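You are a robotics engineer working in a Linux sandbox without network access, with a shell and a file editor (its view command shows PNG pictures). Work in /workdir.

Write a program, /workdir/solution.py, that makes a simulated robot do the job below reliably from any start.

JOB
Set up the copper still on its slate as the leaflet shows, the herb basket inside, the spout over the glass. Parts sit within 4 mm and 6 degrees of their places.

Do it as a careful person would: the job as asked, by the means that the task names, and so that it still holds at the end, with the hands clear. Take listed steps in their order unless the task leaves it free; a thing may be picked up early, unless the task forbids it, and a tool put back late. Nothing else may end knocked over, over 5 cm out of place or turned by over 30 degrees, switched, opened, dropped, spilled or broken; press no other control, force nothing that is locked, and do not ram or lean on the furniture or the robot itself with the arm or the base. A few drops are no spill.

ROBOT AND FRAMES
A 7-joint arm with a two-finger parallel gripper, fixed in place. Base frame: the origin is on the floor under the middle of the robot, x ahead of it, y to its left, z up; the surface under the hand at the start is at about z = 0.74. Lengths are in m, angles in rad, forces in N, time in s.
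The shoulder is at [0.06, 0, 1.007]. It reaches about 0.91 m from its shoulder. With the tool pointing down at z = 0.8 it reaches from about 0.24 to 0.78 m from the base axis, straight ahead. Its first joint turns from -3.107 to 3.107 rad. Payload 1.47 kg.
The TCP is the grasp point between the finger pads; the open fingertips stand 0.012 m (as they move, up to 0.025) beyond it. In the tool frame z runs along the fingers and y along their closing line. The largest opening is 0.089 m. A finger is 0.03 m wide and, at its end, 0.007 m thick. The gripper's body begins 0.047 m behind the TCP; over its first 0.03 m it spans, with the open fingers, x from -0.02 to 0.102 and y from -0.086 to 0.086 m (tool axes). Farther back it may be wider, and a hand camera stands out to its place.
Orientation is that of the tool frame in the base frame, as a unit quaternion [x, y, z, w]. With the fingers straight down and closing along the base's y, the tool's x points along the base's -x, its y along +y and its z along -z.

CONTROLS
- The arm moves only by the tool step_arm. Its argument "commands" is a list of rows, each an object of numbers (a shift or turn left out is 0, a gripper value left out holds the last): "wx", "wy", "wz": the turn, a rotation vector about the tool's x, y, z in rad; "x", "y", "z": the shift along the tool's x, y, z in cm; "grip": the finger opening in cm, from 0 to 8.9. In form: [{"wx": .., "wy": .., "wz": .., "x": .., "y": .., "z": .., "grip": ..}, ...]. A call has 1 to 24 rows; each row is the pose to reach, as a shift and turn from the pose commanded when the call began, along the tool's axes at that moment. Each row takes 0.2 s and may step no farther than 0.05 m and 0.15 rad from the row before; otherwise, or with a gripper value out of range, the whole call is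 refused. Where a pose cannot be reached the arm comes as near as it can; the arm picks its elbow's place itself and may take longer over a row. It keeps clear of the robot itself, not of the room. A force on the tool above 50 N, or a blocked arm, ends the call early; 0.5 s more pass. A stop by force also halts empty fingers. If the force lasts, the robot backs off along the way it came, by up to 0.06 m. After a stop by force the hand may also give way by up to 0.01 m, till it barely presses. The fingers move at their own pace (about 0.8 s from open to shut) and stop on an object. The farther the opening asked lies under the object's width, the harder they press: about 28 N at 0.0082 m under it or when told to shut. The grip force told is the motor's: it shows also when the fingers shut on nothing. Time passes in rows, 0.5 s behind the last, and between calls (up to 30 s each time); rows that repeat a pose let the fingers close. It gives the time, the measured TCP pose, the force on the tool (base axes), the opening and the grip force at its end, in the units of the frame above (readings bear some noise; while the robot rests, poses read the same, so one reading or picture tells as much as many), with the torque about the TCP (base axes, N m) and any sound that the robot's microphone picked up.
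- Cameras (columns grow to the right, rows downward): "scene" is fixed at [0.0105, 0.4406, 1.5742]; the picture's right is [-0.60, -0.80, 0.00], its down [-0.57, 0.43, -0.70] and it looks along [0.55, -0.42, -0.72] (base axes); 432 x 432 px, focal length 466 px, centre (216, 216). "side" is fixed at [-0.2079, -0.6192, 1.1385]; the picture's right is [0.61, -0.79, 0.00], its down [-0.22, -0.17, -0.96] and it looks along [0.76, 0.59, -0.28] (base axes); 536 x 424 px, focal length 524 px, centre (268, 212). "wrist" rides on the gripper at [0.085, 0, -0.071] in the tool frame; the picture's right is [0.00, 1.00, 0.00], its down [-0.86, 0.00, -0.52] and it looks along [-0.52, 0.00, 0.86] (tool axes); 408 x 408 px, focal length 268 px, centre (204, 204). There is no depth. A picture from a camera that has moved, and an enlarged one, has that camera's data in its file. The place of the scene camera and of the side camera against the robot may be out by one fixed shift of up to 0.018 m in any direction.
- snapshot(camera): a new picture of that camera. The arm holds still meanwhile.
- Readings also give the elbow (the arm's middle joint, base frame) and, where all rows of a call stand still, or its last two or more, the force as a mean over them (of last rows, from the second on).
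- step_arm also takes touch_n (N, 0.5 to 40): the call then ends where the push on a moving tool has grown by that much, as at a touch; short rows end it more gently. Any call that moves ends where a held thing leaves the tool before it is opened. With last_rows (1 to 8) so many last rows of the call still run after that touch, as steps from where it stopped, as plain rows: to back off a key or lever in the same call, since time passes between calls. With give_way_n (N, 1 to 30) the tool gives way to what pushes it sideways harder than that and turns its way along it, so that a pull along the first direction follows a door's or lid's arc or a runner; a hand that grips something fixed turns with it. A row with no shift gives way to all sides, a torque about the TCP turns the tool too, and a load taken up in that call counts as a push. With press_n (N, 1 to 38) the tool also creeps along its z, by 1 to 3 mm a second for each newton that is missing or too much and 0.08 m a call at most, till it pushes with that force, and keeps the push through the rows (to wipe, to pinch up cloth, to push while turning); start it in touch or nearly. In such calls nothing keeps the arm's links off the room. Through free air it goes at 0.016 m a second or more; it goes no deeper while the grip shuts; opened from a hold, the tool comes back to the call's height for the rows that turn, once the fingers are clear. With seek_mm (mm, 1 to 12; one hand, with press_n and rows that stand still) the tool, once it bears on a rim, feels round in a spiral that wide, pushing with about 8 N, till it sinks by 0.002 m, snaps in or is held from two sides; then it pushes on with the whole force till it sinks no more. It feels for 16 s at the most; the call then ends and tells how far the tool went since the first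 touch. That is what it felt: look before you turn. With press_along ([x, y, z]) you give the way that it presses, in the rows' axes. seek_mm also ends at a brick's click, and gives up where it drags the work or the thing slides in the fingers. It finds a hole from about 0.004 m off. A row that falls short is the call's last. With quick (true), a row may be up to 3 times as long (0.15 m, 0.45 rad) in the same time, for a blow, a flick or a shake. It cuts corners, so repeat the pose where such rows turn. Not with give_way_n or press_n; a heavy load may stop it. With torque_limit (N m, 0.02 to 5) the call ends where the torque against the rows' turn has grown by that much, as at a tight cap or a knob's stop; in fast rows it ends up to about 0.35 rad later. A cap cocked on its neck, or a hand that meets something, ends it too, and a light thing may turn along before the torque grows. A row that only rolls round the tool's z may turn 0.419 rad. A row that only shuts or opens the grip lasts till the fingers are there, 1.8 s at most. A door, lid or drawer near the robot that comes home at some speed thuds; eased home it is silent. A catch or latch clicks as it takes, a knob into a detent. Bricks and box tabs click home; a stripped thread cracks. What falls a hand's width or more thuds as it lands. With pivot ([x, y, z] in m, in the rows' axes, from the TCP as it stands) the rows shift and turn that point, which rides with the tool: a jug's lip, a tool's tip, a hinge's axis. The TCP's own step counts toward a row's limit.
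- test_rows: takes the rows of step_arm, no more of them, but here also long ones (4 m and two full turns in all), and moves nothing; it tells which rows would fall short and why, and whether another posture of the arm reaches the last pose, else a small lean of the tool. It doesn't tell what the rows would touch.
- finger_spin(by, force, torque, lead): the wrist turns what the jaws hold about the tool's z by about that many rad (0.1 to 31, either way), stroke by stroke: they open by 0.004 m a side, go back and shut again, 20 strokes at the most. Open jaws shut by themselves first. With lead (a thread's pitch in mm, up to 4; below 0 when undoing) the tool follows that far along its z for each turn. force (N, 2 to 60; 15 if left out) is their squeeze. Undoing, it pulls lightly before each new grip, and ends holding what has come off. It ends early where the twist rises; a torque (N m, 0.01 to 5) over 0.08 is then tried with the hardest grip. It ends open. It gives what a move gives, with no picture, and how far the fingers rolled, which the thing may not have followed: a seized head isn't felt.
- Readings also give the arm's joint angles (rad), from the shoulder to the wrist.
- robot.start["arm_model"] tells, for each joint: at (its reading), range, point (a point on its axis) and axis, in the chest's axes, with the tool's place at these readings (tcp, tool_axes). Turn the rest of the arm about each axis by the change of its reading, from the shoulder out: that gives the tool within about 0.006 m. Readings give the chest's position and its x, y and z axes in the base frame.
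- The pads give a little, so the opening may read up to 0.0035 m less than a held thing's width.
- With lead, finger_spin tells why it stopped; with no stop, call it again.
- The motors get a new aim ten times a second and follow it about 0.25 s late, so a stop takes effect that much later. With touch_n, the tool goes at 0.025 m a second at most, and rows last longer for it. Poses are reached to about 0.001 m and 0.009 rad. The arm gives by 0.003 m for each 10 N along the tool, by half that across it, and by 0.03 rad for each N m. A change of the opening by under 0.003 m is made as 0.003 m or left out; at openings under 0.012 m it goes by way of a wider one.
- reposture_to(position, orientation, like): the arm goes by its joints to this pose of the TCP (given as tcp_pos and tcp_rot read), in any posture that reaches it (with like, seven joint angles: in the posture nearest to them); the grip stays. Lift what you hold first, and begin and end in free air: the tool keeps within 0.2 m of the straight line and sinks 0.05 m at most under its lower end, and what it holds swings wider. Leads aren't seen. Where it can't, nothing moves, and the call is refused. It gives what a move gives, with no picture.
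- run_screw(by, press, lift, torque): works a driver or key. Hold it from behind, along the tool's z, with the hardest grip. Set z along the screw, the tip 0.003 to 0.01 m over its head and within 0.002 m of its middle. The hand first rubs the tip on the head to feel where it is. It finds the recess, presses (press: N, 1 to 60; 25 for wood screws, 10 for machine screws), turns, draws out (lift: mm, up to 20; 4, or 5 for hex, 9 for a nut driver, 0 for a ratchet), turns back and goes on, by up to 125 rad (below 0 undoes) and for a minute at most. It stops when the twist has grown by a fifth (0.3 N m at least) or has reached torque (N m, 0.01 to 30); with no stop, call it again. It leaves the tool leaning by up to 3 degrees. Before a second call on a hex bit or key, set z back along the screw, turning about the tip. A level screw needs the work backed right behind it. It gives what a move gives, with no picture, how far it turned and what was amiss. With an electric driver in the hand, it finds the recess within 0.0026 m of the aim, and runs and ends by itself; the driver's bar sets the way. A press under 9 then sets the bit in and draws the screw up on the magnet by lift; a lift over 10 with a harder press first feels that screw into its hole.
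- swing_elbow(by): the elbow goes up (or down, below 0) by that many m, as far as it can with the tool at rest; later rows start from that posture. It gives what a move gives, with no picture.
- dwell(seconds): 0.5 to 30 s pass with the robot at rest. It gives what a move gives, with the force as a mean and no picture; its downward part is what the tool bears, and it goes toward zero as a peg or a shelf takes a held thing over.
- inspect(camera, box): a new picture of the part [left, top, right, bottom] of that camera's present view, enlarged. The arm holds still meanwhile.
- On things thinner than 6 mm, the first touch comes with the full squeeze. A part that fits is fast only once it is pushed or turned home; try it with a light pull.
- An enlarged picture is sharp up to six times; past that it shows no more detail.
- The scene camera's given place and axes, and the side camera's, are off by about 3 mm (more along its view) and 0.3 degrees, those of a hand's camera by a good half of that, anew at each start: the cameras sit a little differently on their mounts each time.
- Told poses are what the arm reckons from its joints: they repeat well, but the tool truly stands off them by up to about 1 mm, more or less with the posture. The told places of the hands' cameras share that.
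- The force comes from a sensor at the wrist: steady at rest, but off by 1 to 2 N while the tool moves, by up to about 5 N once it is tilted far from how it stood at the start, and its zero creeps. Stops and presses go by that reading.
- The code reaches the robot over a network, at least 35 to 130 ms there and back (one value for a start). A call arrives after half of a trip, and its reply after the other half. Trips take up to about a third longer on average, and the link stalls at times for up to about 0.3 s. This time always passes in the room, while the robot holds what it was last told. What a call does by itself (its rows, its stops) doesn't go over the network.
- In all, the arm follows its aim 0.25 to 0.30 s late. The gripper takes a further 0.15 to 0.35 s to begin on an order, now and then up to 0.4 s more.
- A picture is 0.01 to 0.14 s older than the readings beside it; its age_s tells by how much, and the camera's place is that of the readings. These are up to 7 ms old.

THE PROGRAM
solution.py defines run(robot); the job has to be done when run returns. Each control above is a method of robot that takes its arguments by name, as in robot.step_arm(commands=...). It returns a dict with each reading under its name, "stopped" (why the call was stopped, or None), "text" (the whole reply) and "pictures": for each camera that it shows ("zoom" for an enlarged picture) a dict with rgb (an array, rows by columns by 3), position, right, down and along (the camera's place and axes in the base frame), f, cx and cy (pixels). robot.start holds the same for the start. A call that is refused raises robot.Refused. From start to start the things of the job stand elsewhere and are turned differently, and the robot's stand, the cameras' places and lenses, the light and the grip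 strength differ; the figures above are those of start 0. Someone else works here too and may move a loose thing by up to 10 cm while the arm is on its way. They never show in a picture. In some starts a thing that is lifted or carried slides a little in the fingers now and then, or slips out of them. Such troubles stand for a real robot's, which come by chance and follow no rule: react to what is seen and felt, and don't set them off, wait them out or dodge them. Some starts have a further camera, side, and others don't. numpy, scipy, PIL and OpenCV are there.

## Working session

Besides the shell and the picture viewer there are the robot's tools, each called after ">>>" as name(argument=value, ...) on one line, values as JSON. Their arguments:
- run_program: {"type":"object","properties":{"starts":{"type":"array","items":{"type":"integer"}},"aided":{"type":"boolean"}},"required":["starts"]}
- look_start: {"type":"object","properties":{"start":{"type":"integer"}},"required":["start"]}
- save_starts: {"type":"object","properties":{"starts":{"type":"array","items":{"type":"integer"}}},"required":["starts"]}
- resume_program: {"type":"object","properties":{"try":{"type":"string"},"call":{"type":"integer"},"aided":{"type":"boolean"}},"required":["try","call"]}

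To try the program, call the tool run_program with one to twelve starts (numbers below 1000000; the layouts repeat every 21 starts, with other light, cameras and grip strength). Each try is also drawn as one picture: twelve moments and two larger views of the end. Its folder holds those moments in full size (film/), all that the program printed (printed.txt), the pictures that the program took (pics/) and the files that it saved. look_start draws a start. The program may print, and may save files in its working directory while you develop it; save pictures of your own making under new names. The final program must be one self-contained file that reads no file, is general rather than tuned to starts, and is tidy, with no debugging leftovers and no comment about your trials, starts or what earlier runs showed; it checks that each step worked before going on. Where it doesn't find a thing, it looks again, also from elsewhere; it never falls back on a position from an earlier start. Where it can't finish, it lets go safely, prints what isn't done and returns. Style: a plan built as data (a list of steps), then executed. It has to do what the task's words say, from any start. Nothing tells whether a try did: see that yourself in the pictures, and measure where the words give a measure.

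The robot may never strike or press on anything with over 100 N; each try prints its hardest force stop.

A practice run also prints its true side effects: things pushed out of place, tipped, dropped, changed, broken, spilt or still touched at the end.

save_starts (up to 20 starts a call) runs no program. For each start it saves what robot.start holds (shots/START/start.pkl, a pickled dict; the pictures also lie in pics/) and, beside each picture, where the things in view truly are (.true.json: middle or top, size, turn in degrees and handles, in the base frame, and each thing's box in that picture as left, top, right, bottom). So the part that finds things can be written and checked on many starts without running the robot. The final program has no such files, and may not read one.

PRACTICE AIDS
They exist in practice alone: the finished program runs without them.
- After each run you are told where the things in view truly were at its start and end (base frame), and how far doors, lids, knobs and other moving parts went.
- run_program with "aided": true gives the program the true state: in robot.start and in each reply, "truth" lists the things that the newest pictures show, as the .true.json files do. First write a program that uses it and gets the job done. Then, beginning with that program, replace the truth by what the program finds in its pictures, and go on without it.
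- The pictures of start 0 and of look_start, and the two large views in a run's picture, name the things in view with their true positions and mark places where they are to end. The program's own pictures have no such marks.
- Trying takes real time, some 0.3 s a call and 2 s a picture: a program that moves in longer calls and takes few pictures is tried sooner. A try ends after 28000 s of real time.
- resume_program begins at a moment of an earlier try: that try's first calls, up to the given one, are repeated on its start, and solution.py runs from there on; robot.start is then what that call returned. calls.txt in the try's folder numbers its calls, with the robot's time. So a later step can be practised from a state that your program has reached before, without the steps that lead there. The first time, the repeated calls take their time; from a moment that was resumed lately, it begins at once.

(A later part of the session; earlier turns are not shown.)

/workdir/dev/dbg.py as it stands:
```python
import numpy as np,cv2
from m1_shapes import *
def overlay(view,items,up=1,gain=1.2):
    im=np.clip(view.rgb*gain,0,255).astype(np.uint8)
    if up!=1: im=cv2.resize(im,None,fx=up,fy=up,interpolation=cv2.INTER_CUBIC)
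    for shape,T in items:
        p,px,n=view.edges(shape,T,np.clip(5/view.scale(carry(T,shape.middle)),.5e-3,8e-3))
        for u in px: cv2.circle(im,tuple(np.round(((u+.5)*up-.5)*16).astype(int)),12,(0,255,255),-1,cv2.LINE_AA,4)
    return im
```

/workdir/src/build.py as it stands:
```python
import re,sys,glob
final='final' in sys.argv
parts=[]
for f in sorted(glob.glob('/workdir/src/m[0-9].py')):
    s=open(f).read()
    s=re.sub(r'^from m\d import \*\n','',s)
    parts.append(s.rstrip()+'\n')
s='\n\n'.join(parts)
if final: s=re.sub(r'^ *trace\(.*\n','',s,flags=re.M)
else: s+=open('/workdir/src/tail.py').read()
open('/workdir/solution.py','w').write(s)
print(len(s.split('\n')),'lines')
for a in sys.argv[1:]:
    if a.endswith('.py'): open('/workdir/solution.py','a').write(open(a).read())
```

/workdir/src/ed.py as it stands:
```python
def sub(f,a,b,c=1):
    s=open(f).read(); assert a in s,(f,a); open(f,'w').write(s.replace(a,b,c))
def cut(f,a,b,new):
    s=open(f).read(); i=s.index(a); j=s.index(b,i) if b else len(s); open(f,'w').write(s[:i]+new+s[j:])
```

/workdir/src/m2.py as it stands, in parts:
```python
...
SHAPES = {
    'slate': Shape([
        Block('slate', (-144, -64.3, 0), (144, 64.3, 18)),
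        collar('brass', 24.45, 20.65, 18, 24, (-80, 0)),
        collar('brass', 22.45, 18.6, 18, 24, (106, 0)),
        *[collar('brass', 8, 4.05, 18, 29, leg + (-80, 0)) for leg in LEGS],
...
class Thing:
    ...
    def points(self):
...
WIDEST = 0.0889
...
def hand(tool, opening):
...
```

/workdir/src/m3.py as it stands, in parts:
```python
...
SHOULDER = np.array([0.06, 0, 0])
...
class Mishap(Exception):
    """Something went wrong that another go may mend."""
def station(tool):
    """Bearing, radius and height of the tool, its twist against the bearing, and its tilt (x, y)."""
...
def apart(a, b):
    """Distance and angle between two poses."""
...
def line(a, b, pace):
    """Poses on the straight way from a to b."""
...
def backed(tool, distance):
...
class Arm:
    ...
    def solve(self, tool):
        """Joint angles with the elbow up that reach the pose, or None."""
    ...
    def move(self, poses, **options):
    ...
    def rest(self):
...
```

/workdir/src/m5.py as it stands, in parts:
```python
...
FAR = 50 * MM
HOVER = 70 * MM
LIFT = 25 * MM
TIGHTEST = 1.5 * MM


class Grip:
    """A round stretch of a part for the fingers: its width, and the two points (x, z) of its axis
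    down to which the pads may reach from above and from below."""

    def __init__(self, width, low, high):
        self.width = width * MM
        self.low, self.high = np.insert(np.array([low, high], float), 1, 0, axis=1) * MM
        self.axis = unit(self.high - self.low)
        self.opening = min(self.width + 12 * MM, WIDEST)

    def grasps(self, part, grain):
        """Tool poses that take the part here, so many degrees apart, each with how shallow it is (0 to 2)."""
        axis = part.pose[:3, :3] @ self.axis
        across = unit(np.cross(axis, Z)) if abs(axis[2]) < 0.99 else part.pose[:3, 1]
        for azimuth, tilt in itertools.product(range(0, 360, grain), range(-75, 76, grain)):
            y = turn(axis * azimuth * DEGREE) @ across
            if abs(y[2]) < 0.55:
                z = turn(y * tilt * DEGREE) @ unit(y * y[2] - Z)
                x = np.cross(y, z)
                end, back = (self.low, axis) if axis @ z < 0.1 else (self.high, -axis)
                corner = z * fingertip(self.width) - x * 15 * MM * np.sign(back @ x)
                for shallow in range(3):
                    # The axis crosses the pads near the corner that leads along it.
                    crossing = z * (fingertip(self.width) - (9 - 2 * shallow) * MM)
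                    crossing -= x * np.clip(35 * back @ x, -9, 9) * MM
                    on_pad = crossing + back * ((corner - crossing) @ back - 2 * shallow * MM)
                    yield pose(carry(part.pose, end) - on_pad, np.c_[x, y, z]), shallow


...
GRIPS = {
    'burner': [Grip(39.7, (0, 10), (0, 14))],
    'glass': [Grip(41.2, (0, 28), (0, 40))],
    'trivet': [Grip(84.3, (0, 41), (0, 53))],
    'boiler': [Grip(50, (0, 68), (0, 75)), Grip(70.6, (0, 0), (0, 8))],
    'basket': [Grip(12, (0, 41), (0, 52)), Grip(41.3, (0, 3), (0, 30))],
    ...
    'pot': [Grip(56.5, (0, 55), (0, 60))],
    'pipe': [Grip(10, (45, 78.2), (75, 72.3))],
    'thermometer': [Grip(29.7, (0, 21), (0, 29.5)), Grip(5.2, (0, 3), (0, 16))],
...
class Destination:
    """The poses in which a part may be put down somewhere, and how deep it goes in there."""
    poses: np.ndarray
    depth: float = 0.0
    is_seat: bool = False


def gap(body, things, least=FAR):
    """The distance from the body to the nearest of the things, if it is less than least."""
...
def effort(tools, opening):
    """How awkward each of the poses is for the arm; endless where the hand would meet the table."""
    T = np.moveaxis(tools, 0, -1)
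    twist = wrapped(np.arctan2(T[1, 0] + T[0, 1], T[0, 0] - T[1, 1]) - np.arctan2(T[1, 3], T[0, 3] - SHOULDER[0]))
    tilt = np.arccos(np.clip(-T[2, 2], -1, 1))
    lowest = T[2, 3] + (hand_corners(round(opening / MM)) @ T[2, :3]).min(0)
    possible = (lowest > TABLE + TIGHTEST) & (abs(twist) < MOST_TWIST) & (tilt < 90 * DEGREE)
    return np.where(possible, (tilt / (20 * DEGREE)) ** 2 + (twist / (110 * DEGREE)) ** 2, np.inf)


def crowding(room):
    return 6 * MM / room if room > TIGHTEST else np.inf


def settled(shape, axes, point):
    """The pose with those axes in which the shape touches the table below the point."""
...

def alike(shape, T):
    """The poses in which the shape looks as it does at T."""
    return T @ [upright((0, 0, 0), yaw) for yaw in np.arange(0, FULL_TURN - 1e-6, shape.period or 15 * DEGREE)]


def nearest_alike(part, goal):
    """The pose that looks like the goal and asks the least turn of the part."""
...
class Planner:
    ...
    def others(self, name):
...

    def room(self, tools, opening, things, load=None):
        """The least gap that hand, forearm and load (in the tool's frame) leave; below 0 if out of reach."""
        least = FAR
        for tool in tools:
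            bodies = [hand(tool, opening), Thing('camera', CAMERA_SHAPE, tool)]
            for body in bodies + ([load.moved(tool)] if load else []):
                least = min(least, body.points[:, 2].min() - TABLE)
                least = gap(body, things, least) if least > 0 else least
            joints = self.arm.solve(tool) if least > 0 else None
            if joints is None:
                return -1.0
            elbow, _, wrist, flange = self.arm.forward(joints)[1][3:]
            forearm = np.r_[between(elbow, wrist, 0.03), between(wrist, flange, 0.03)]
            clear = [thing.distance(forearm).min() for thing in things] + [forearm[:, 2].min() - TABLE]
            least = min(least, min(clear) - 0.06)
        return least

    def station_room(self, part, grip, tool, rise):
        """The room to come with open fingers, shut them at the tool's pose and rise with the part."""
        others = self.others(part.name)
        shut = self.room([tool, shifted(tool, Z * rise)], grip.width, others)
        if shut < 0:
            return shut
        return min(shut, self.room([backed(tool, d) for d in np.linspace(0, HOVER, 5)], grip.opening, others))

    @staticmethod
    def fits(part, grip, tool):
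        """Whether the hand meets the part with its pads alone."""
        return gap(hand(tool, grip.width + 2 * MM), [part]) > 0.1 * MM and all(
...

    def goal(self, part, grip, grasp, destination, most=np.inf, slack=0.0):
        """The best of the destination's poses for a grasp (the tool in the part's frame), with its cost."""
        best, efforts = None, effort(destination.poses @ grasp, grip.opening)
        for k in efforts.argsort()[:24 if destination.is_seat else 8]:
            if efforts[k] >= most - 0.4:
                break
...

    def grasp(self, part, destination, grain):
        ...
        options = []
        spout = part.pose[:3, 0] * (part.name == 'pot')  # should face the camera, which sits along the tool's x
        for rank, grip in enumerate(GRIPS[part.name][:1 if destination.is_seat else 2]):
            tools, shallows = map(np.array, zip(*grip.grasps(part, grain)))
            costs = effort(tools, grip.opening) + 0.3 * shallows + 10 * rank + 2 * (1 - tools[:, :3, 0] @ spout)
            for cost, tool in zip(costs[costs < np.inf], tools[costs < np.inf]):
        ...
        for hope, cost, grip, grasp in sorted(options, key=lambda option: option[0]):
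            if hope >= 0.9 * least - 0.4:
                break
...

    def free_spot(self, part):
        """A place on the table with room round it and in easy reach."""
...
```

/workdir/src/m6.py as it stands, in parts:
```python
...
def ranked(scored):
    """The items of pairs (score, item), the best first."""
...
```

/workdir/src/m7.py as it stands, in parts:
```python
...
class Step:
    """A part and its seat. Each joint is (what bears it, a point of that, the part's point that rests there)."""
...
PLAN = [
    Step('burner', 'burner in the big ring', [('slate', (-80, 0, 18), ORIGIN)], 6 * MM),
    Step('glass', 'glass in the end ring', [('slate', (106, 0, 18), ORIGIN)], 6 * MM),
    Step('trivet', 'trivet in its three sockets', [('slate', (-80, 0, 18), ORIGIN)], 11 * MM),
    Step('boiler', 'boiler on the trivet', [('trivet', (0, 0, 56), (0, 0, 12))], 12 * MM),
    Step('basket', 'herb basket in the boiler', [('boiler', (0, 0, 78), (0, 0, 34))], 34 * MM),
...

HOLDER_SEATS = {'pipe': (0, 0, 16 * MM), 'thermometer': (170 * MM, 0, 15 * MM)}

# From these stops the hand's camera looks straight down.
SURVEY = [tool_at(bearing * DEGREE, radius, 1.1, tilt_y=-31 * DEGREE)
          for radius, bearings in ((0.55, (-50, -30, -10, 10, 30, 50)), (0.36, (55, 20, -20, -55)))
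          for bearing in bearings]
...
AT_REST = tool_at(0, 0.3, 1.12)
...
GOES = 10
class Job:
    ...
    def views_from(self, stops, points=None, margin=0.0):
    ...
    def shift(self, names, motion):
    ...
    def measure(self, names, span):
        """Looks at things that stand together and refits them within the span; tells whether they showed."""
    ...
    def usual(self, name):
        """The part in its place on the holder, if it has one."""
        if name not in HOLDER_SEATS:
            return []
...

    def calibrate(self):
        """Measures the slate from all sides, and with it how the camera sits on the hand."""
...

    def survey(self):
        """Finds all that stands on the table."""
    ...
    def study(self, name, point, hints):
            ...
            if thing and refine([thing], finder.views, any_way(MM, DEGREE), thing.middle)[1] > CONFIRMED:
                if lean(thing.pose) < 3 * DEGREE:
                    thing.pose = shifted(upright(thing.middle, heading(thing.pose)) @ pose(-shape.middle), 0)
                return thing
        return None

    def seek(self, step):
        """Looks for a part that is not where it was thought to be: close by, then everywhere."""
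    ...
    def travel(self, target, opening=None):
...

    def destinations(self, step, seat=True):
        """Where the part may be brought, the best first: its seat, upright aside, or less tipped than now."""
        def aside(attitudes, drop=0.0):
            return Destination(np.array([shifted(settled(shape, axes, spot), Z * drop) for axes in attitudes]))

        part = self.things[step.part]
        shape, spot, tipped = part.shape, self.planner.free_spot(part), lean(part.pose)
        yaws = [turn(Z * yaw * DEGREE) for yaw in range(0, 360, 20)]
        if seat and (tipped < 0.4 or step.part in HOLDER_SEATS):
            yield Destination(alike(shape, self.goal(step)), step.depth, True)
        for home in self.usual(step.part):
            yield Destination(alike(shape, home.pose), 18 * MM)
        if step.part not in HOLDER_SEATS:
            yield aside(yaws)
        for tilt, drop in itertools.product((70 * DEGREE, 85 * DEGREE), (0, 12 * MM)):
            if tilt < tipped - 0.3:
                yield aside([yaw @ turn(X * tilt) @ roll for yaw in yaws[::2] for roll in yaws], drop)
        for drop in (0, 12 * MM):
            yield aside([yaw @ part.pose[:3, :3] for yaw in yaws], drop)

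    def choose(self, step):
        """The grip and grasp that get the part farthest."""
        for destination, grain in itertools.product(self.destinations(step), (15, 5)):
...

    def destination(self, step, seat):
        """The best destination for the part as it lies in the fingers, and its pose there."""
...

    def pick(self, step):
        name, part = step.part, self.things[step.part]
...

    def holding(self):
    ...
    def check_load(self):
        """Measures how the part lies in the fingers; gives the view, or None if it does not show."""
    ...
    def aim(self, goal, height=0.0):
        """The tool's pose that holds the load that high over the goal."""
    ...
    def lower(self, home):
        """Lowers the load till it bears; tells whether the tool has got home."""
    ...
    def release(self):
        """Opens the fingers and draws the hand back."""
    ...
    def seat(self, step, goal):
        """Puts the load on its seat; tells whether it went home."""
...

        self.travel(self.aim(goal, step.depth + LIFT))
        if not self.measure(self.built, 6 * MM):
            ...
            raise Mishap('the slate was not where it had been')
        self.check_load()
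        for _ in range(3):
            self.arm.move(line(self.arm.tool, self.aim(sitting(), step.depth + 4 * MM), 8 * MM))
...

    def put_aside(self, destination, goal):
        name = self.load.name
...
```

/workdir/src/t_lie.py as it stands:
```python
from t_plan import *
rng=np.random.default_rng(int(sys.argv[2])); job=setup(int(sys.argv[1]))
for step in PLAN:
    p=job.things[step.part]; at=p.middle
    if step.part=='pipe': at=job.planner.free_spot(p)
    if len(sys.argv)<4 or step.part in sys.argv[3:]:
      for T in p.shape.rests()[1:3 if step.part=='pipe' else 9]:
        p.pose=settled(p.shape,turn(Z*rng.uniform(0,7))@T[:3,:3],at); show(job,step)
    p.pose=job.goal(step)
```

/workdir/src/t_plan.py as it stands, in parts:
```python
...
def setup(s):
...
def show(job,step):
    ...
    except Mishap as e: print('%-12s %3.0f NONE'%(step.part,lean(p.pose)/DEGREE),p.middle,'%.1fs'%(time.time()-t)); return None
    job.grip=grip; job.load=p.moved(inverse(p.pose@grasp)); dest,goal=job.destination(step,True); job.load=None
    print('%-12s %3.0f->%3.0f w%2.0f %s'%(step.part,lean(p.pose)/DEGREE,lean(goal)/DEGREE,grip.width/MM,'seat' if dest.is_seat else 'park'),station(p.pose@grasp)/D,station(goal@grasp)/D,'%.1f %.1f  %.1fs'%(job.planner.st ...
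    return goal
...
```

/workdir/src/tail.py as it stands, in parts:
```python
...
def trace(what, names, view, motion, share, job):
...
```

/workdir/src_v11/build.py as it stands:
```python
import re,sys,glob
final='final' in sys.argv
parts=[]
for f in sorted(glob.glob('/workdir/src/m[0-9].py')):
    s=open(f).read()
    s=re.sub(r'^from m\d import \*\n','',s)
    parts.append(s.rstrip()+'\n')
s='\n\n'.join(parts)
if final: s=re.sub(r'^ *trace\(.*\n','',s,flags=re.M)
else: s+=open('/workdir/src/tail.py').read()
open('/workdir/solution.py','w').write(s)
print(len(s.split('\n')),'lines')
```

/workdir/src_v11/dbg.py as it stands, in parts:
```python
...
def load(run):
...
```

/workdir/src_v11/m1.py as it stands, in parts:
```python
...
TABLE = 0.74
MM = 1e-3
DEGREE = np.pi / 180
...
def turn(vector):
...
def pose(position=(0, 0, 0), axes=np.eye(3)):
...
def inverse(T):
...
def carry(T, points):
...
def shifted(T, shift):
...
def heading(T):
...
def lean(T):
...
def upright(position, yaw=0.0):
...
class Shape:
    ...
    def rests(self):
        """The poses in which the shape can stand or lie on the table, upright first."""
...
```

```bash
cd /workdir/src; cat > /tmp/p1.py <<'E'
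import sys; sys.path.insert(0,'/workdir/src')
from t_plan import *
import dbg, cProfile, pstats
d=dbg.load('10_1')
t=[t for t in d['trace'] if len(t['poses'])==12][0]
job=setup(1)
print('assumed',job.things['leaflet'].pose[:3,3],heading(job.things['leaflet'].pose)/DEGREE)
for k,T in t['poses'].items(): job.things[k].pose=T
print('real',job.things['leaflet'].pose[:3,3]*1000,heading(job.things['leaflet'].pose)/DEGREE, job.things['glass'].middle*1000)
pr=cProfile.Profile(); pr.enable()
show(job,PLAN[0]); job.things['burner'].pose=job.goal(PLAN[0])
show(job,PLAN[1])
pr.disable(); pstats.Stats(pr).sort_stats('cumtime').print_stats(14)
E
python /tmp/p1.py 2>&1 | cut -c1-150; grep -n "glass" ../runs/010_start1/trace.txt | cut -c1-200
```

```text
assumed [ 0.84 -0.05  0.74] -90.0
real [858.96 -47.84 740.  ] -88.99142402042789 [ 831.42 -295.74  761.88]
burner         0->  0 w40 seat [-25.49   0.36   0.78  -4.51   0.     0.  ] [ 3.59  0.49  0.79 26.49  0.    0.  ] 12.0 6.0  12.6s
glass          0->  0 w41 seat [-21.29   0.82   0.8   41.29  -0.   -45.  ] [-16.85   0.51   0.82 -68.07  -0.   -45.  ] 1.9 5.6  10.8s
         15657765 function calls (15657741 primitive calls) in 23.371 seconds

   Ordered by: cumulative time
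   List reduced from 243 to 14 due to restriction <14>

   ncalls  tottime  percall  cumtime  percall filename:lineno(function)
        2    0.000    0.000   23.373   11.687 /workdir/src/t_plan.py:15(show)
        2    0.001    0.001   22.629   11.314 /workdir/solution.py:1435(choose)
        3    0.046    0.015   22.619    7.540 /workdir/solution.py:953(grasp)
     4833    0.020    0.000   22.333    0.005 /workdir/solution.py:926(station_room)
     5255    0.085    0.000   22.258    0.004 /workdir/solution.py:909(room)
    12295    1.359    0.000   13.030    0.001 /workdir/solution.py:859(gap)
       42    0.003    0.000   11.854    0.282 /workdir/solution.py:941(goal)
    61786    0.229    0.000   11.464    0.000 /workdir/solution.py:237(distance)
   343699    2.861    0.000    8.463    0.000 /workdir/solution.py:197(distance)
  1006445    5.773    0.000    5.773    0.000 {method 'reduce' of 'numpy.ufunc' objects}
     4064    0.368    0.000    5.318    0.001 /workdir/solution.py:503(solve)
    32395    0.029    0.000    3.355    0.000 /workdir/solution.py:377(distance)
   356753    0.121    0.000    3.014    0.000 {method 'max' of 'numpy.ndarray' objects}


16: 45 find      glass        0.29 all [0.29 0.04 0.03] err [0.42 2.26 0.  ] yaw 0.0 tilt 0/0 off [2, 371, 471]
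28: 80 measure   glass        0.68 d [-0.37 -1.53  0.  ] r [0. 0. 0.] err [0.05 0.73 0.  ] yaw -0.0 tilt 0.0/0
29: 87 measure   glass        0.74 d [-0.3  -0.01  0.  ] r [ 0.  0. -0.] err [-0.26  0.73  0.  ] yaw 0.0 tilt 0.0/0
30: 88 gripped   glass        41.30 station [-21.53   0.82   0.79  46.81  -0.16 -55.15]
31: 91 load      glass        0.75 d [-0.01 -0.06 -0.  ] r [-0.01 -0.14 -0.04] err [ 0.09  0.22 -0.31] yaw 0.0 tilt 0.1/0
33: 96 load      glass        0.83 d [ 0.06 -0.   -0.02] r [-0.  0. -0.] err [0.64 0.09 1.14] yaw -0.0 tilt 0.2/0
34: 99 load      glass        0.85 d [-0.02  0.01  0.01] r [-0.   -0.01 -0.  ] err [ 0.34 -0.22  0.72] yaw -0.0 tilt 0.2/0
36:103 lowered   glass        0.75 stopped in row 13: the force on the tool changed b
37:107 measure   glass        0.77 d [0.25 0.62 0.  ] r [ 0.  0. -0.] err [0.55 0.97 0.  ] yaw -0.0 tilt 0.0/0
```

```bash
cd /workdir/src; cat > /tmp/e1.py <<'E'
import sys; sys.path.insert(0,'/workdir/src')
from ed import *
f='m5.py'
sub(f,"return 6 * MM / room if","return (6 * MM / room) ** 2 if")
sub(f,"if efforts[k] >= most - 0.4:","if efforts[k] >= most - GOOD_ENOUGH:")
sub(f,"if hope >= 0.9 * least - 0.4:","if hope >= 0.9 * least - GOOD_ENOUGH:")
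sub(f,"TIGHTEST = 1.5 * MM\n","TIGHTEST = 1.5 * MM\nGOOD_ENOUGH = 1.1  # a search ends where its cost cannot fall by more\n")
sub(f,"def room(self, tools, opening, things, load=None):","def room(self, tools, opening, things, load=None, least=FAR):")
sub(f,"        least = FAR\n        for tool in tools:","        for tool in tools:")
cut(f,"        shut = self.room([tool, shifted","    @staticmethod\n    def fits","""        least = self.room([tool, shifted(tool, Z * rise)], grip.width, others, least=15 * MM)
        return self.room([backed(tool, d) for d in np.linspace(0, HOVER, 5)], grip.opening, others, least=least)

""")
E
python /tmp/e1.py && python build.py && python /tmp/p1.py 2>&1 | cut -c1-150 | head -5;  timeout 500 python t_lie.py 0 0
```

```text
1671 lines
assumed [ 0.84 -0.05  0.74] -90.0
real [858.96 -47.84 740.  ] -88.99142402042789 [ 831.42 -295.74  761.88]
burner         0->  0 w40 seat [-25.49   0.36   0.78  -4.51   0.     0.  ] [ 3.59  0.49  0.79 11.49  0.    0.  ] 12.0 5.1  3.9s
glass          0->  0 w41 seat [-21.33   0.82   0.8   46.33  -0.   -50.  ] [-18.35   0.51   0.81  88.42  -0.   -50.  ] 3.0 6.7  10.6s
         10722573 function calls (10722549 primitive calls) in 14.480 seconds
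burner       136-> 70 w40 park [ -3.33   0.62   0.79  74.03  -7.47 -39.79] [49.2   0.52  0.77  0.8   0.   26.8 ] 3.0 3.2  2.6s
burner        90->  0 w40 park [  -4.92    0.6     0.77 -144.02    0.     25.  ] [ 49.85   0.48   0.78 -27.     0.   -65.  ] 4.7 13.1  0.7s
burner       180-> 70 w40 park [ -3.4    0.62   0.79 109.83  -0.    45.  ] [ 52.67   0.47   0.77 -62.67  -0.   -65.  ] 5.0 5.0  1.6s
glass         87->  0 w41 park [  3.51   0.62   0.78   2.08 -10.     4.95] [ 50.91   0.48   0.79 -60.91   0.   -81.58] 5.1 4.7  1.2s
glass        180-> 70 w41 park [ 3.74  0.59  0.78 97.44 -0.   45.  ] [ 49.8    0.48   0.78 -18.52  -5.88 -64.89] 1.9 10.5  1.3s
trivet       180-> 70 w84 park [ 28.91   0.55   0.76 -52.83   0.   -60.  ] [36.88  0.51  0.8  53.12  0.   50.  ] 4.1 12.3  0.8s
trivet        68->  0 w84 park [ 31.63   0.54   0.78 -58.33   0.   -30.  ] [ 37.3    0.51   0.8  -27.3   -0.    37.75] 15.0 15.0  0.2s
trivet        84->  0 w84 park [ 30.34   0.52   0.78 -20.44 -16.54 -43.89] [36.89  0.51  0.8  27.66  0.   38.96] 6.9 15.0  0.2s
trivet       106->  0 w84 park [ 29.38   0.58   0.78   9.94 -19.84  24.03] [ 37.42   0.51   0.8  -57.42   0.   -81.53] 8.5 12.3  1.0s
boiler       118-> 70 w71 park [ 27.31   0.69   0.81 -12.28  -0.    -0.  ] [ 37.96   0.46   0.78  -7.17 -10.6  -48.  ] 15.0 4.7  1.2s
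boiler       180-> 70 w71 park [  26.29    0.73    0.83 -104.08    0.     60.  ] [ 37.91   0.46   0.77  -7.43  -5.35 -49.95] 12.8 7.5  2.2s
boiler        45->  0 w50 park [ 29.76   0.73   0.83  75.88 -10.71  14.83] [ 37.1    0.52   0.84   4.52   0.   -29.24] 15.0 15.0  0.2s
boiler        66->  0 w50 park [ 24.6    0.76   0.82 -40.72  -0.   -15.  ] [ 37.91   0.5    0.83 -37.91  -0.   -80.5 ] 15.0 15.0  0.4s
basket        84->  0 w12 park [ 16.34   0.68   0.78  -4.4  -14.92   0.  ] [ 38.43   0.5    0.8  -53.43   0.   -84.06] 4.4 9.1  0.3s
basket       135-> 70 w41 park [ 16.54   0.65   0.79 -91.73  11.09  29.64] [ 37.31   0.49   0.77  -7.12   5.02 -35.7 ] 15.0 3.4  2.5s
basket       180-> 70 w41 park [ 16.75   0.64   0.79 -36.3    0.   -75.  ] [ 36.06   0.53   0.77 -26.06   0.    35.  ] 10.1 3.6  1.4s
dome         125-> 70 w72 park [-45.1    0.56   0.78  31.29   0.   -30.  ] [-44.96   0.5    0.79  13.65   9.71  25.4 ] 14.9 15.0  0.8s
dome          76->  0 w19 park [-49.93   0.56   0.79  87.09   0.   -45.  ] [-44.99   0.5    0.83   4.99  -0.    31.14] 15.0 15.0  0.1s
dome          90->  0 w19 park [-41.76   0.6    0.78  36.3  -15.69  29.29] [-45.16   0.49   0.82   8.54   0.   -60.  ] 10.2 15.0  0.2s
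dome         180-> 70 w72 park [-45.     0.56   0.8   64.52   0.    45.  ] [-46.25   0.48   0.77  36.25  -0.   -65.  ] 7.2 10.3  1.8s
pot           89->  0 w56 park [ -3.18   0.33   0.77 -50.78   0.    30.  ] [-35.4    0.5    0.82  10.08   0.   -59.48] 8.1 15.0  0.2s
pot          118->  0 w56 park [  4.35   0.34   0.78  32.54 -13.86  29.44] [-36.75   0.5    0.81  65.26   0.   -88.55] 3.3 15.0  0.3s
pot          180-> 70 w56 park [  0.25   0.31   0.8   58.72  -0.   -60.  ] [-36.67   0.51   0.81 -73.33   0.    50.  ] 15.0 15.0  0.7s
pipe          95 NONE [ 0.47 -0.29  0.75] 0.7s
pipe          95 NONE [ 0.47 -0.29  0.75] 0.7s
thermometer  180-> 70 w30 park [-36.66   0.65   0.77  36.5    0.08 -70.  ] [-36.38   0.52   0.77 -33.62   0.    39.54] 1.9 4.8  4.0s
thermometer   57->  0 w30 seat [-38.18   0.66   0.77  83.93   0.   -15.  ] [  8.67   0.5    1.02 -92.86   0.    42.36] 4.6 9.9  0.2s
thermometer   90->  0 w30 seat [-38.44   0.66   0.77  89.25   0.   -15.  ] [  7.38   0.5    1.01 -79.96   0.    75.  ] 3.6 10.4  0.2s
```

```bash
cd /workdir/src; cat > /tmp/e1.py <<'E'
import sys; sys.path.insert(0,'/workdir/src')
from ed import *
f='m5.py'
sub(f,"for shallow in range(3):","for shallow in range(4):")
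sub(f,"how shallow it is (0 to 2)","how shallow it is (0 to 3)")
sub(f,"0.3 * shallows +","0.3 * shallows ** 2 +")
sub(f,"(tilt < 90 * DEGREE)","(tilt < 100 * DEGREE)")
E
python /tmp/e1.py && python build.py;  timeout 500 python t_lie.py 0 0 pipe thermometer;timeout 500 python t_lie.py 0 1 pipe; cat t_stat.py; grep -n "pipe" ../runs/010_start0/trace.txt | cut -c1-200
```

```text
1671 lines
pipe          95-> 70 w10 park [-37.18   0.48   0.77 -53.61  -0.    -0.  ] [-37.2    0.51   0.79   8.83 -24.96   2.56] 2.8 15.0  0.6s
pipe          95-> 70 w10 park [-37.41   0.48   0.77 -48.14   0.    -0.  ] [-37.15   0.5    0.79 -14.48 -24.96  -2.56] 2.8 15.0  0.5s
thermometer  180-> 70 w 5 park [-37.26   0.65   0.78  59.62   0.13 -75.  ] [-37.23   0.53   0.77 -32.77   0.    35.45] 7.6 2.3  3.0s
thermometer   57->  0 w30 seat [-37.65   0.65   0.77  50.08   0.   -15.  ] [  8.67   0.5    1.02 -92.86   0.    42.36] 4.6 9.9  0.2s
thermometer   90->  0 w30 seat [-36.76   0.64   0.77  20.36   0.   -15.  ] [  7.38   0.5    1.01 -79.96  -0.    75.  ] 3.6 10.4  0.2s
pipe          95-> 70 w10 park [-34.36   0.48   0.77  73.39   0.     0.  ] [-33.34   0.51   0.79 -15.04  24.96  -2.56] 2.8 15.0  0.6s
pipe          95-> 70 w10 park [-32.83   0.48   0.77  40.28   0.    -0.  ] [-33.3    0.5    0.79   1.67  24.96   2.56] 2.8 15.0  0.5s
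import sys,glob,re,collections,numpy as np
sh=collections.defaultdict(list)
for r in sys.argv[1:]:
  for f in sorted(glob.glob(f'/workdir/runs/{int(r):03d}_*/trace.txt')):
    for l in open(f):
        p=l.split()
        if len(p)<4 or p[1] not in('load','measure','lowered','find'): continue
        sh[p[1],p[2]].append(float(p[3]))
        if p[1]=='load':
            v=[np.array(x.split(),float) for x in re.findall(r'\[([^\]]*)\]',l)]
            if np.linalg.norm(v[0])>1.8 or np.linalg.norm(v[1])>1.5: print(f.split('/')[-2],l[:150].rstrip())
        if p[1]=='lowered' and abs(float(p[3]))>1.5: print(f.split('/')[-2],l[:150].rstrip())
for k in sorted(sh): print('%-8s %-12s'%k,len(sh[k]),np.round(np.sort(sh[k])[:4],2),'med %.2f max %.2f'%(np.median(sh[k]),max(sh[k])))
9: 45 find      pipe         0.33 all [0.33 0.09 0.09 0.06 0.04 0.16] err [-1.42  0.03  0.  ] yaw 0.3 tilt 0/0 off [1, 900, 900, 874, 877, 16]
88:270 measure   pipe         0.83 d [ 0.9  -0.22  0.  ] r [0.   0.   0.01] err [-0.52 -0.19  0.  ] yaw 0.3 tilt 0.0/0
89:277 measure   pipe         0.81 d [-0.03 -0.3   0.  ] r [0.   0.   0.05] err [-0.55 -0.49  0.  ] yaw 0.3 tilt 0.0/0
90:278 gripped   pipe         10.10 station [-16.51   0.68   0.85 -70.41   0.     0.  ]
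91:281 load      pipe         0.77 d [0.31 0.48 0.19] r [-0.6   0.41  0.07] err [-0.4  -0.73 -0.29] yaw 0.3 tilt 0.7/0
93:286 load      pipe         0.73 d [-6.77 -0.93  0.94] r [ 0.56 -2.96  0.18] err [ 0.67  6.85 -0.18] yaw 0.1 tilt 3.1/1
94:289 load      pipe         0.67 d [ 0.41 -1.25  0.38] r [0.71 0.74 0.37] err [ 0.99  3.95 -2.17] yaw 0.0 tilt 1.0/2
97:293 lowered   pipe         11.68 stopped in row 9: the force on the tool changed by
98:296 load      pipe         0.71 d [0.31 0.49 0.45] r [-0.23  0.83 -0.1 ] err [ 1.46  3.2  -1.61] yaw -0.7 tilt 1.0/2
101:300 lowered   pipe         11.30 stopped in row 11: the force on the tool changed b
102:303 load      pipe         0.72 d [ 5.81  0.61 -1.8 ] r [-0.39  1.23 -0.01] err [ 0.23 -0.93  0.45] yaw -0.2 tilt 1.6/2
105:307 lowered   pipe         0.29 stopped in row 22: the force on the tool changed b
106:311 measure   pipe         0.79 d [ 0.23 -0.64  0.  ] r [0.   0.   0.06] err [ 0.02 -0.46  0.  ] yaw 0.1 tilt 0.0/0
115:338 measure   pipe         0.83 d [-0.  -0.1  0. ] r [0. 0. 0.] err [ 0.02 -0.33  0.  ] yaw 0.1 tilt 0.0/0
```

```bash
cd /workdir/src; cat > /tmp/p2.py <<'E'
import sys; sys.path.insert(0,'/workdir/src')
from t_plan import *
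job=setup(0)
for step in PLAN[:7]: job.things[step.part].pose=job.goal(step)
step=PLAN[7]; p=job.things['pipe']; at=job.planner.free_spot(p); grip=GRIPS['pipe'][0]
print(np.array(job.robot.start['arm_model']['range']))
for T in p.shape.rests()[1:3]:
  p.pose=settled(p.shape,turn(Z*1.)@T[:3,:3],at)
  for tool,sh in grip.grasps(p,15):
    if effort(tool[None],grip.opening)[0]<np.inf and sh>=2:
        g=job.goal(step)@inverse(p.pose)@tool
        print(sh,station(tool)/D,station(g)/D,job.planner.station_room(p,grip,tool,LIFT)*1000,job.planner.fits(p,grip,tool),job.arm.solve(g), gap(hand(g,grip.opening),job.planner.others('pipe'))*1000)
E
python /tmp/p2.py | cut -c1-220 | head -50
```

```text
[[-3.05  3.05]
 [-2.02  2.06]
 [-3.05  3.05]
 [-0.05  3.16]
 [-3.05  3.05]
 [-1.66  3.11]
 [-3.05  3.05]]
3 [-34.42   0.53   0.77 105.46   0.     0.  ] [  1.72   0.51   0.96 -77.97 -93.14  18.61] 2.7969568317525173 True None 10.17193105834968
3 [-34.42   0.53   0.77 -74.54   0.    -0.  ] [  1.72   0.51   0.96 102.03  93.14 -18.61] 2.796956829903552 True None 10.17193104944969
3 [-34.61   0.47   0.77  78.16   0.     0.  ] [   1.89    0.47    0.96 -105.64   93.14   18.61] 2.7969568317525173 True None 27.053200855763613
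3 [ -34.61    0.47    0.77 -101.84    0.     -0.  ] [  1.89   0.47   0.96  74.36 -93.14 -18.61] 2.796956829903552 True None 27.053200861185076
```

```bash
cd /workdir/src; cat > /tmp/e1.py <<'E'
import sys; sys.path.insert(0,'/workdir/src')
from ed import *
f='m5.py'
sub(f,"enumerate(GRIPS[part.name][:1 if destination.is_seat else 2])","enumerate(GRIPS[part.name])")
sub(f,"'pipe': [Grip(10, (45, 78.2), (75, 72.3))],","'pipe': [Grip(10, (45, 78.2), (75, 72.3)), Grip(14, (0, 79), (0, 92))],")
sub(f,"(tilt < 100 * DEGREE)","(tilt < 88 * DEGREE)")
E
python /tmp/e1.py && python build.py;  for s in 0 1 2 3 4 5; do timeout 500 python t_lie.py $s $s pipe; done
```

```text
1671 lines
pipe          95-> 70 w10 park [-37.18   0.48   0.77 -53.61  -0.    -0.  ] [-37.2    0.51   0.79   8.83 -24.96   2.56] 2.8 15.0  0.7s
pipe          95-> 70 w10 park [-37.41   0.48   0.77 -48.14   0.    -0.  ] [-37.15   0.5    0.79 -14.48 -24.96  -2.56] 2.8 15.0  0.6s
pipe          95-> 70 w10 park [-59.91   0.48   0.77 -81.06  -0.    -0.  ] [-61.36   0.51   0.79  -7.01 -24.96   2.56] 2.8 15.0  0.6s
pipe          95-> 70 w10 park [-58.12   0.49   0.77  65.57   0.    -0.  ] [-57.57   0.52   0.79 -14.05  24.96   2.56] 2.8 15.0  0.6s
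pipe          95-> 70 w10 park [-24.98   0.51   0.77 -36.34   0.    -0.  ] [-25.74   0.49   0.79  17.36  24.96  -2.56] 2.8 15.0  0.6s
pipe          95-> 70 w10 park [-29.92   0.48   0.77 -44.11   0.     0.  ] [-29.53   0.5    0.79  17.91 -24.96  -2.56] 2.8 15.0  0.6s
pipe          95-> 70 w10 park [-45.69   0.52   0.77  77.67   0.    -0.  ] [-46.85   0.5    0.79  18.48 -24.96   2.56] 2.8 15.0  0.6s
pipe          95-> 70 w10 park [-46.72   0.52   0.77  58.05   0.     0.  ] [-46.98   0.49   0.79  -4.65 -24.96  -2.56] 2.8 15.0  0.6s
pipe          95-> 70 w10 park [-52.72   0.51   0.77  29.34  -0.    -0.  ] [-51.85   0.49   0.79 -16.53 -24.96   2.56] 2.8 15.0  0.6s
pipe          95-> 70 w10 park [-46.66   0.5    0.77  -3.05  -0.    -0.  ] [-47.95   0.49   0.79  16.32  24.96   2.56] 2.8 15.0  0.6sTraceback (most recent call last):
  File "/workdir/src/t_lie.py", line 4, in <module>
    p=job.things[step.part]; at=p.middle
      ^^^^^^^^^^
AttributeError: 'NoneType' object has no attribute 'things'
```

```bash
cd /workdir/src; cat > /tmp/p2.py <<'E'
import sys; sys.path.insert(0,'/workdir/src')
from t_plan import *
job=setup(0)
for step in PLAN[:7]: job.things[step.part].pose=job.goal(step)
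step=PLAN[7]; p=job.things['pipe']; at=job.planner.free_spot(p); grip=GRIPS['pipe'][1]
for T in p.shape.rests()[1:3]:
  p.pose=settled(p.shape,turn(Z*1.)@T[:3,:3],at); print(carry(p.pose,grip.low)*1000,carry(p.pose,grip.high)*1000)
  for tool,sh in grip.grasps(p,15):
    if effort(tool[None],grip.opening)[0]<np.inf or (sh==3 and abs(tool[2,1])<.1):
        g=job.goal(step)@inverse(p.pose)@tool
        print(sh,(station(tool)/D)[3:],(station(g)/D)[3:],'%.1f'%(job.planner.station_room(p,grip,tool,LIFT)*1000),'%.1f'%((hand(tool,grip.opening).points[:,2].min()-TABLE)*1000),job.planner.fits(p,grip,tool),job.arm.solve(g) is not None, '%.1f'%(gap(hand(g,grip.opening),job.planner.others('pipe'))*1000))
E
python /tmp/p2.py | cut -c1-220 | head -30
```

```text
[ 467.96 -358.21  748.05] [ 479.14 -364.73  746.92]
3 [10.38  0.   75.  ] [173.16   0.   -19.98] -1000.0 -17.8 True False 34.3
3 [10.36 -0.   60.  ] [173.25   0.   -34.98] -1000.0 -16.1 True False 34.0
3 [10.38  0.   45.  ] [173.33   0.   -49.98] -1000.0 -12.8 True False 33.7
3 [10.43 -0.   30.  ] [173.39   0.   -64.98] -1000.0 -8.1 True False 33.5
3 [10.51 -0.   15.  ] [173.44   0.   -79.98] -1000.0 -2.3 True False 33.4
2 [10.67  0.    0.  ] [173.45   0.   -94.98] 2.2 2.3 True False 28.0
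3 [10.63  0.    0.  ] [173.47   0.   -94.98] 4.0 4.1 True False 27.1
3 [ 11.32   0.   -15.  ] [ 173.41    0.   -109.98] -1000.0 -1.2 False False 4.4
3 [ 11.41   0.   -30.  ] [ 173.35    0.   -124.98] -1000.0 -7.0 False False 2.5
3 [ 11.47  -0.   -45.  ] [ 173.27    0.   -139.98] -1000.0 -11.7 False False -14.5
3 [ 11.49   0.   -60.  ] [ 173.19    0.   -154.98] -1000.0 -15.2 False False -31.3
3 [ 11.46  -0.   -75.  ] [ 173.15    0.   -169.98] -1000.0 -27.7 False False -43.9
3 [-168.54    0.     75.  ] [ -6.85   0.   169.98] -1000.0 -14.3 False True -43.9
3 [-168.51    0.     60.  ] [ -6.81   0.   154.98] -1000.0 -15.2 False True -31.3
3 [-168.53    0.     45.  ] [ -6.73   0.   139.98] -1000.0 -11.7 False False -13.9
3 [-168.59    0.     30.  ] [ -6.65   0.   124.98] -1000.0 -7.0 False False -1.1
3 [-168.68    0.     15.  ] [ -6.59   0.   109.98] -1000.0 -1.2 False False 4.4
3 [-169.37    0.     -0.  ] [-6.53  0.   94.98] -1000.0 4.1 True False 27.1
3 [-169.49    0.    -15.  ] [-6.56  0.   79.98] -1000.0 -2.3 True False 33.4
3 [-169.57    0.    -30.  ] [-6.61  0.   64.98] -1000.0 -8.1 True False 33.5
3 [-169.62    0.    -45.  ] [-6.67  0.   49.98] -1000.0 -12.8 True False 33.7
3 [-169.64    0.    -60.  ] [-6.75  0.   34.98] -1000.0 -16.1 True True 34.0
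3 [-169.62    0.    -75.  ] [-6.84  0.   19.98] -1000.0 -31.2 True True 34.3
[ 408.83 -320.24  748.05] [ 398.24 -312.78  746.92]
3 [-172.02    0.     75.  ] [-11.7    0.   -19.98] -1000.0 -17.8 True True 34.3
3 [-172.01    0.     60.  ] [-11.85  -0.   -34.98] -1000.0 -16.1 True True 34.0
3 [-172.02    0.     45.  ] [-11.99   0.   -49.98] -1000.0 -12.8 True True 33.7
3 [-172.08   -0.     30.  ] [-12.11   0.   -64.98] -1000.0 -8.1 True True 33.5
3 [-172.16    0.     15.  ] [-12.21   0.   -79.98] -1000.0 -2.3 True True 33.4
```

```bash
cd /workdir/src; cat > /tmp/e1.py <<'E'
import sys; sys.path.insert(0,'/workdir/src')
from ed import *
f='m5.py'
cut(f,'class Grip:','        self.width = width','''class Grip:
    """A round stretch of a part for the fingers: its width, and the two points (x, z) of its axis
    down to which the pads may reach from above and from below. The axis crosses slanted pads by the
    corner that leads along it, or, where it lies close over the table, by the corner that trails."""

    def __init__(self, width, low, high, trailing=False):
        self.off_centre = 11.5 * MM if trailing else -9 * MM
''')
sub(f,"                    # The axis crosses the pads near the corner that leads along it.\n","")
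sub(f,"crossing -= x * np.clip(35 * back @ x, -9, 9) * MM","crossing += x * np.clip(4 * back @ x, -1, 1) * self.off_centre")
sub(f,"Grip(14, (0, 79), (0, 92))]","Grip(14, (0, 61), (0, 92), trailing=True)]")
sub(f,'''    """The poses in which a part may be put down somewhere, and how deep it goes in there."""
    poses: np.ndarray
    depth: float = 0.0
    is_seat: bool = False
''','''    """The poses in which a part may be put down somewhere; on a seat, also its step and its depth."""
    poses: np.ndarray
    step: object = None
    depth: float = 0.0
''')
sub(f,"[:24 if destination.is_seat else 8]","[:24 if destination.step else 8]")
f='m7.py'
sub(f,"HOLDER_SEATS = {'pipe': (0, 0, 16 * MM), 'thermometer': (170 * MM, 0, 15 * MM)}\n","""# These two cannot stand on the table; they wait on a holder.
STOWING = {
    'pipe': Step('pipe', 'pipe on its holder',
                 [('holder', (0, 0, 67), (0, 0, 51)), ('holder', (120, 0, 30), (120, 0, 14))], 14 * MM),
    'thermometer': Step('thermometer', 'thermometer on its holder', [('holder', (170, 0, 33), (0, 0, 18))], 18 * MM),
}
""")
cut(f,"        if name not in HOLDER_SEATS:","    def calibrate(self)","""        return [Thing(name, SHAPES[name], self.goal(STOWING[name]))] if name in STOWING else []

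""")
cut(f,"                if lean(thing.pose) < 3 * DEGREE:","        return None\n\n    def seek","""                return at_rest(thing)
""")
cut(f,"    def destinations(self","    def choose(self",'''    def destinations(self, step, seat=True):
        """Where the part may be brought, the best first: its seat, upright aside, less tipped, or turned."""
        def aside(attitudes, drop=0.0):
            return Destination(np.array([shifted(settled(shape, axes, spot), Z * drop) for axes in attitudes]))

        part = self.things[step.part]
        shape, spot, tipped = part.shape, self.planner.free_spot(part), lean(part.pose)
        yaws = [turn(Z * yaw * DEGREE) for yaw in range(0, 360, 20)]
        attitudes = [yaw @ part.pose[:3, :3] for yaw in yaws]
        stowing = STOWING.get(step.part)
        if seat and (tipped < 0.4 or stowing):
            yield Destination(alike(shape, self.goal(step)), step, step.depth)
        yield Destination(alike(shape, self.goal(stowing)), stowing, stowing.depth) if stowing else aside(yaws)
        if tipped > 100 * DEGREE:
            for tilt, drop in itertools.product((70 * DEGREE, 85 * DEGREE), (0, 12 * MM)):
                yield aside([yaw @ turn(X * tilt) @ roll for yaw in yaws[::2] for roll in yaws], drop)
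        facing_arm = ranked([(axes[:2, 2] @ (SHOULDER - spot)[:2], axes) for axes in attitudes])[:3]
        for drop in (0, 12 * MM):
            yield aside(facing_arm, drop)
        yield aside(attitudes, 12 * MM)

''')
cut(f,"    def destination(self","    def pick(self","")
cut(f,"        self.travel(self.aim(goal, step.depth + LIFT))","        self.check_load()\n        for _ in range(3):",'''        group = self.built if step in PLAN else ['holder']
        self.travel(self.aim(goal, step.depth + LIFT))
        if not self.measure(group, 6 * MM):
            before = self.things.pop(group[0]).pose
            self.spot(group[0], self.views_from(SURVEY[:6]))
            self.shift(group[1:], self.things[group[0]].pose @ inverse(before))
            raise Mishap(f'the {group[0]} was not where it had been')
''')
cut(f,"    def put_aside(self",None,'''    def set_down(self, goal):
        """Puts the load on the table."""
        self.travel(self.aim(goal, LIFT))
        self.check_load()
        self.arm.move(line(self.arm.tool, self.aim(goal, 6 * MM), 8 * MM))
        self.lower(self.aim(goal))
        return True

    def deliver(self, step, seat=True):
        """Leaves the load at the best destination that takes it; tells whether that is its seat."""
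        for destination in self.destinations(step, seat):
            goal, _ = self.planner.goal(self.load, self.grip, inverse(self.load.pose), destination, slack=MM)
            if goal is not None and (self.seat(destination.step, goal) if destination.step else self.set_down(goal)):
                self.release()
                if lean(goal) < 0.05:
                    self.things[step.part] = at_rest(self.things[step.part])
                    self.lost.discard(step.part)
                return destination.step is step
        raise Mishap(f'there is no place for the {step.part}')

    def sits(self, step):
        """Looks whether the part is on its seat."""
        part = self.things[step.part]
        part.pose = goal = nearest_alike(part, self.goal(step))
        return self.measure([step.part], 5 * MM) and np.dot(apart(goal, part.pose), [1, 0.03]) < 4 * MM

    def go(self, step):
        """One go at a step, from wherever the last one ended; tells whether the part now sits."""
        if not self.holding():
            self.load = None
            if step.part in self.lost:
                self.seek(step)
            self.pick(step)
        self.check_load()
        if not self.deliver(step):
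            return False
        if not self.sits(step):
            self.lost.add(step.part)
            raise Mishap(f'the {step.part} is not on its seat')
        return True

    def do(self, step):
        for _ in range(GOES):
            try:
                if self.go(step):
                    self.built.append(step.part)
                    return
            except (Mishap, self.robot.Refused) as mishap:
                trace('MISHAP', [step.part], None, mishap, 0, self)
                self.arm.rest()
        raise Mishap(f'the {step.part} would not go to its seat')

    def withdraw(self):
        """Puts down what is still held and takes the hand away."""
        if self.holding():
            self.deliver(next(step for step in PLAN if step.part == self.load.name), seat=False)
        self.load = None
        self.travel(AT_REST, WIDEST)


def run(robot):
    job = Job(robot)
    try:
        job.survey()
        for step in PLAN:
            job.do(step)
    except (Mishap, robot.Refused) as trouble:
        print(f'Stopped: {trouble}.')
    try:
        job.withdraw()
    except (Mishap, robot.Refused) as trouble:
        print(f'The hand could not withdraw: {trouble}.')
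    for step in PLAN:
        if step.part not in job.built:
            print(f'Not done: {step.task}.')
''')
sub('m5.py','def alike(shape, T):','''def at_rest(thing):
    """The thing set upright, and on the table, as far as it is nearly so."""
    shape, T = thing.shape, thing.pose
    if lean(T) < 3 * DEGREE:
        T = upright(thing.middle, heading(T)) @ pose(-shape.middle)
    lowered = settled(shape, T[:3, :3], thing.middle)
    return replace(thing, pose=lowered if abs(lowered[2, 3] - T[2, 3]) < 3 * MM else T)


def alike(shape, T):''')
sub('t_plan.py',"dest,goal=job.destination(step,True)","dest,goal=next((d,g) for d in job.destinations(step) for g in [job.planner.goal(job.load,grip,grasp,d,slack=MM)[0]] if g is not None)")
sub('t_plan.py',"'seat' if dest.is_seat else 'park'","'seat' if dest.step is step else 'hold' if dest.step else 'park'")
E
python /tmp/e1.py && python build.py;  for s in 0 1 2 3 4 6; do timeout 500 python t_lie.py $s $s pipe; done; python /tmp/p2.py | cut -c1-220 | head -30
```

```text
1704 lines
pipe          95-> 95 w10 park [-37.18   0.48   0.77 -53.61  -0.    -0.  ] [-37.18   0.48   0.77 -53.61  -0.    -0.  ] 2.8 2.8  1.2s
pipe          95->  0 w14 seat [ -43.4     0.52    0.77 -120.85    0.     30.  ] [  9.88   0.47   0.98 -12.33  -0.   -64.98] 2.1 15.0  0.1s
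pipe          95-> 95 w10 park [-59.91   0.48   0.77 -81.06  -0.    -0.  ] [-61.     0.49   0.77 -59.97  -0.    -0.  ] 2.8 2.8  1.3s
pipe          95-> 95 w10 park [-58.12   0.49   0.77  65.57   0.    -0.  ] [-58.12   0.49   0.77  65.57   0.    -0.  ] 2.8 2.8  0.6s
pipe          95-> 95 w10 park [-24.98   0.51   0.77 -36.34   0.    -0.  ] [-27.38   0.47   0.77  86.05   0.    -0.  ] 2.8 2.8  1.0s
pipe          95->  0 w14 seat [ -35.59    0.52    0.77 -117.14   -0.     30.  ] [ 26.41   0.52   0.98 -28.86  -0.   -64.98] 2.1 15.0  0.2s
pipe          95-> 95 w10 park [-45.69   0.52   0.77  77.67   0.    -0.  ] [-46.56   0.47   0.77 -61.46  -0.    -0.  ] 2.8 2.8  0.8s
pipe          95-> 95 w10 park [-46.72   0.52   0.77  58.05   0.     0.  ] [-45.38   0.47   0.77 -83.29   0.     0.  ] 2.8 2.8  1.0s
pipe          95-> 95 w10 park [-55.57   0.48   0.77 -74.84   0.     0.  ] [-56.62   0.48   0.77 -53.79   0.    -0.  ] 2.8 2.8  1.2s
pipe          95->  0 w14 seat [-58.56   0.57   0.77 -76.21   0.    40.  ] [  3.82   0.47   0.98  -6.27   0.   -54.98] 1.9 15.0  0.4s
[ 452.47 -349.17  749.61] [ 479.14 -364.73  746.92]
3 [10.68  0.   75.  ] [173.42   0.   -19.98] -1000.0 3.0 False False 22.5
3 [10.66 -0.   60.  ] [173.47   0.   -34.98] -1000.0 2.2 True False 22.5
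3 [10.69  0.   45.  ] [173.49   0.   -49.98] -1000.0 1.9 True False 19.5
3 [10.75 -0.   30.  ] [173.5    0.   -64.98] -1000.0 2.1 True False 17.0
3 [10.85 -0.   15.  ] [173.49   0.   -79.98] 2.7 2.8 False False 15.8
2 [11.02  0.    0.  ] [173.43   0.   -94.98] 2.0 2.1 False False 13.2
3 [10.98  0.    0.  ] [173.45   0.   -94.98] 3.8 3.9 False False 15.2
1 [ 11.23   0.   -15.  ] [ 173.45    0.   -109.98] 1.5 1.6 False False 6.7
2 [ 11.27   0.   -15.  ] [ 173.47    0.   -109.98] 3.6 3.7 False False 4.3
3 [ 11.31   0.   -15.  ] [ 173.5     0.   -109.98] 5.6 5.7 False False 1.8
2 [ 11.35   0.   -30.  ] [ 173.48    0.   -124.98] 2.8 2.9 False False 2.6
3 [ 11.39   0.   -30.  ] [ 173.5     0.   -124.98] 4.6 4.7 False False 0.4
2 [ 11.4  -0.  -45. ] [ 173.46    0.   -139.98] 2.4 2.4 False False -8.5
3 [ 11.44  -0.   -45.  ] [ 173.48    0.   -139.98] 3.8 3.9 False False -8.4
2 [ 11.41   0.   -60.  ] [ 173.43    0.   -154.98] 2.2 2.3 False False -19.4
3 [ 11.45   0.   -60.  ] [ 173.44    0.   -154.98] 3.3 3.3 False False -18.0
3 [ 11.43  -0.   -75.  ] [ 173.33    0.   -169.98] -1000.0 -13.9 False False -44.9
3 [-168.57    0.     75.  ] [ -6.67  -0.   169.98] -1000.0 -0.4 False True -44.9
3 [-168.55    0.     60.  ] [ -6.56   0.   154.98] -1000.0 3.3 False False -18.0
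3 [-168.56    0.     45.  ] [ -6.52   0.   139.98] -1000.0 3.9 False False -2.4
3 [-168.61    0.     30.  ] [ -6.5    0.   124.98] -1000.0 4.7 False False 0.4
3 [-168.69    0.     15.  ] [ -6.5    0.   109.98] -1000.0 5.7 False False 1.8
3 [-169.02    0.      0.  ] [-6.55  0.   94.98] -1000.0 3.9 False False 15.2
3 [-169.15    0.    -15.  ] [-6.51  0.   79.98] -1000.0 2.8 False False 15.8
3 [-169.25    0.    -30.  ] [-6.5   0.   64.98] -1000.0 2.1 True False 17.0
3 [-169.31    0.    -45.  ] [-6.51  0.   49.98] -1000.0 1.9 True False 19.5
3 [-169.34    0.    -60.  ] [-6.53  0.   34.98] -1000.0 2.2 True True 22.5
3 [-169.32    0.    -75.  ] [-6.58  0.   19.98] -1000.0 -10.5 False True 22.5
[ 423.49 -330.57  749.61] [ 398.24 -312.78  746.92]Traceback (most recent call last):
  File "/workdir/src/t_lie.py", line 4, in <module>
    p=job.things[step.part]; at=p.middle
      ^^^^^^^^^^
AttributeError: 'NoneType' object has no attribute 'things'
```

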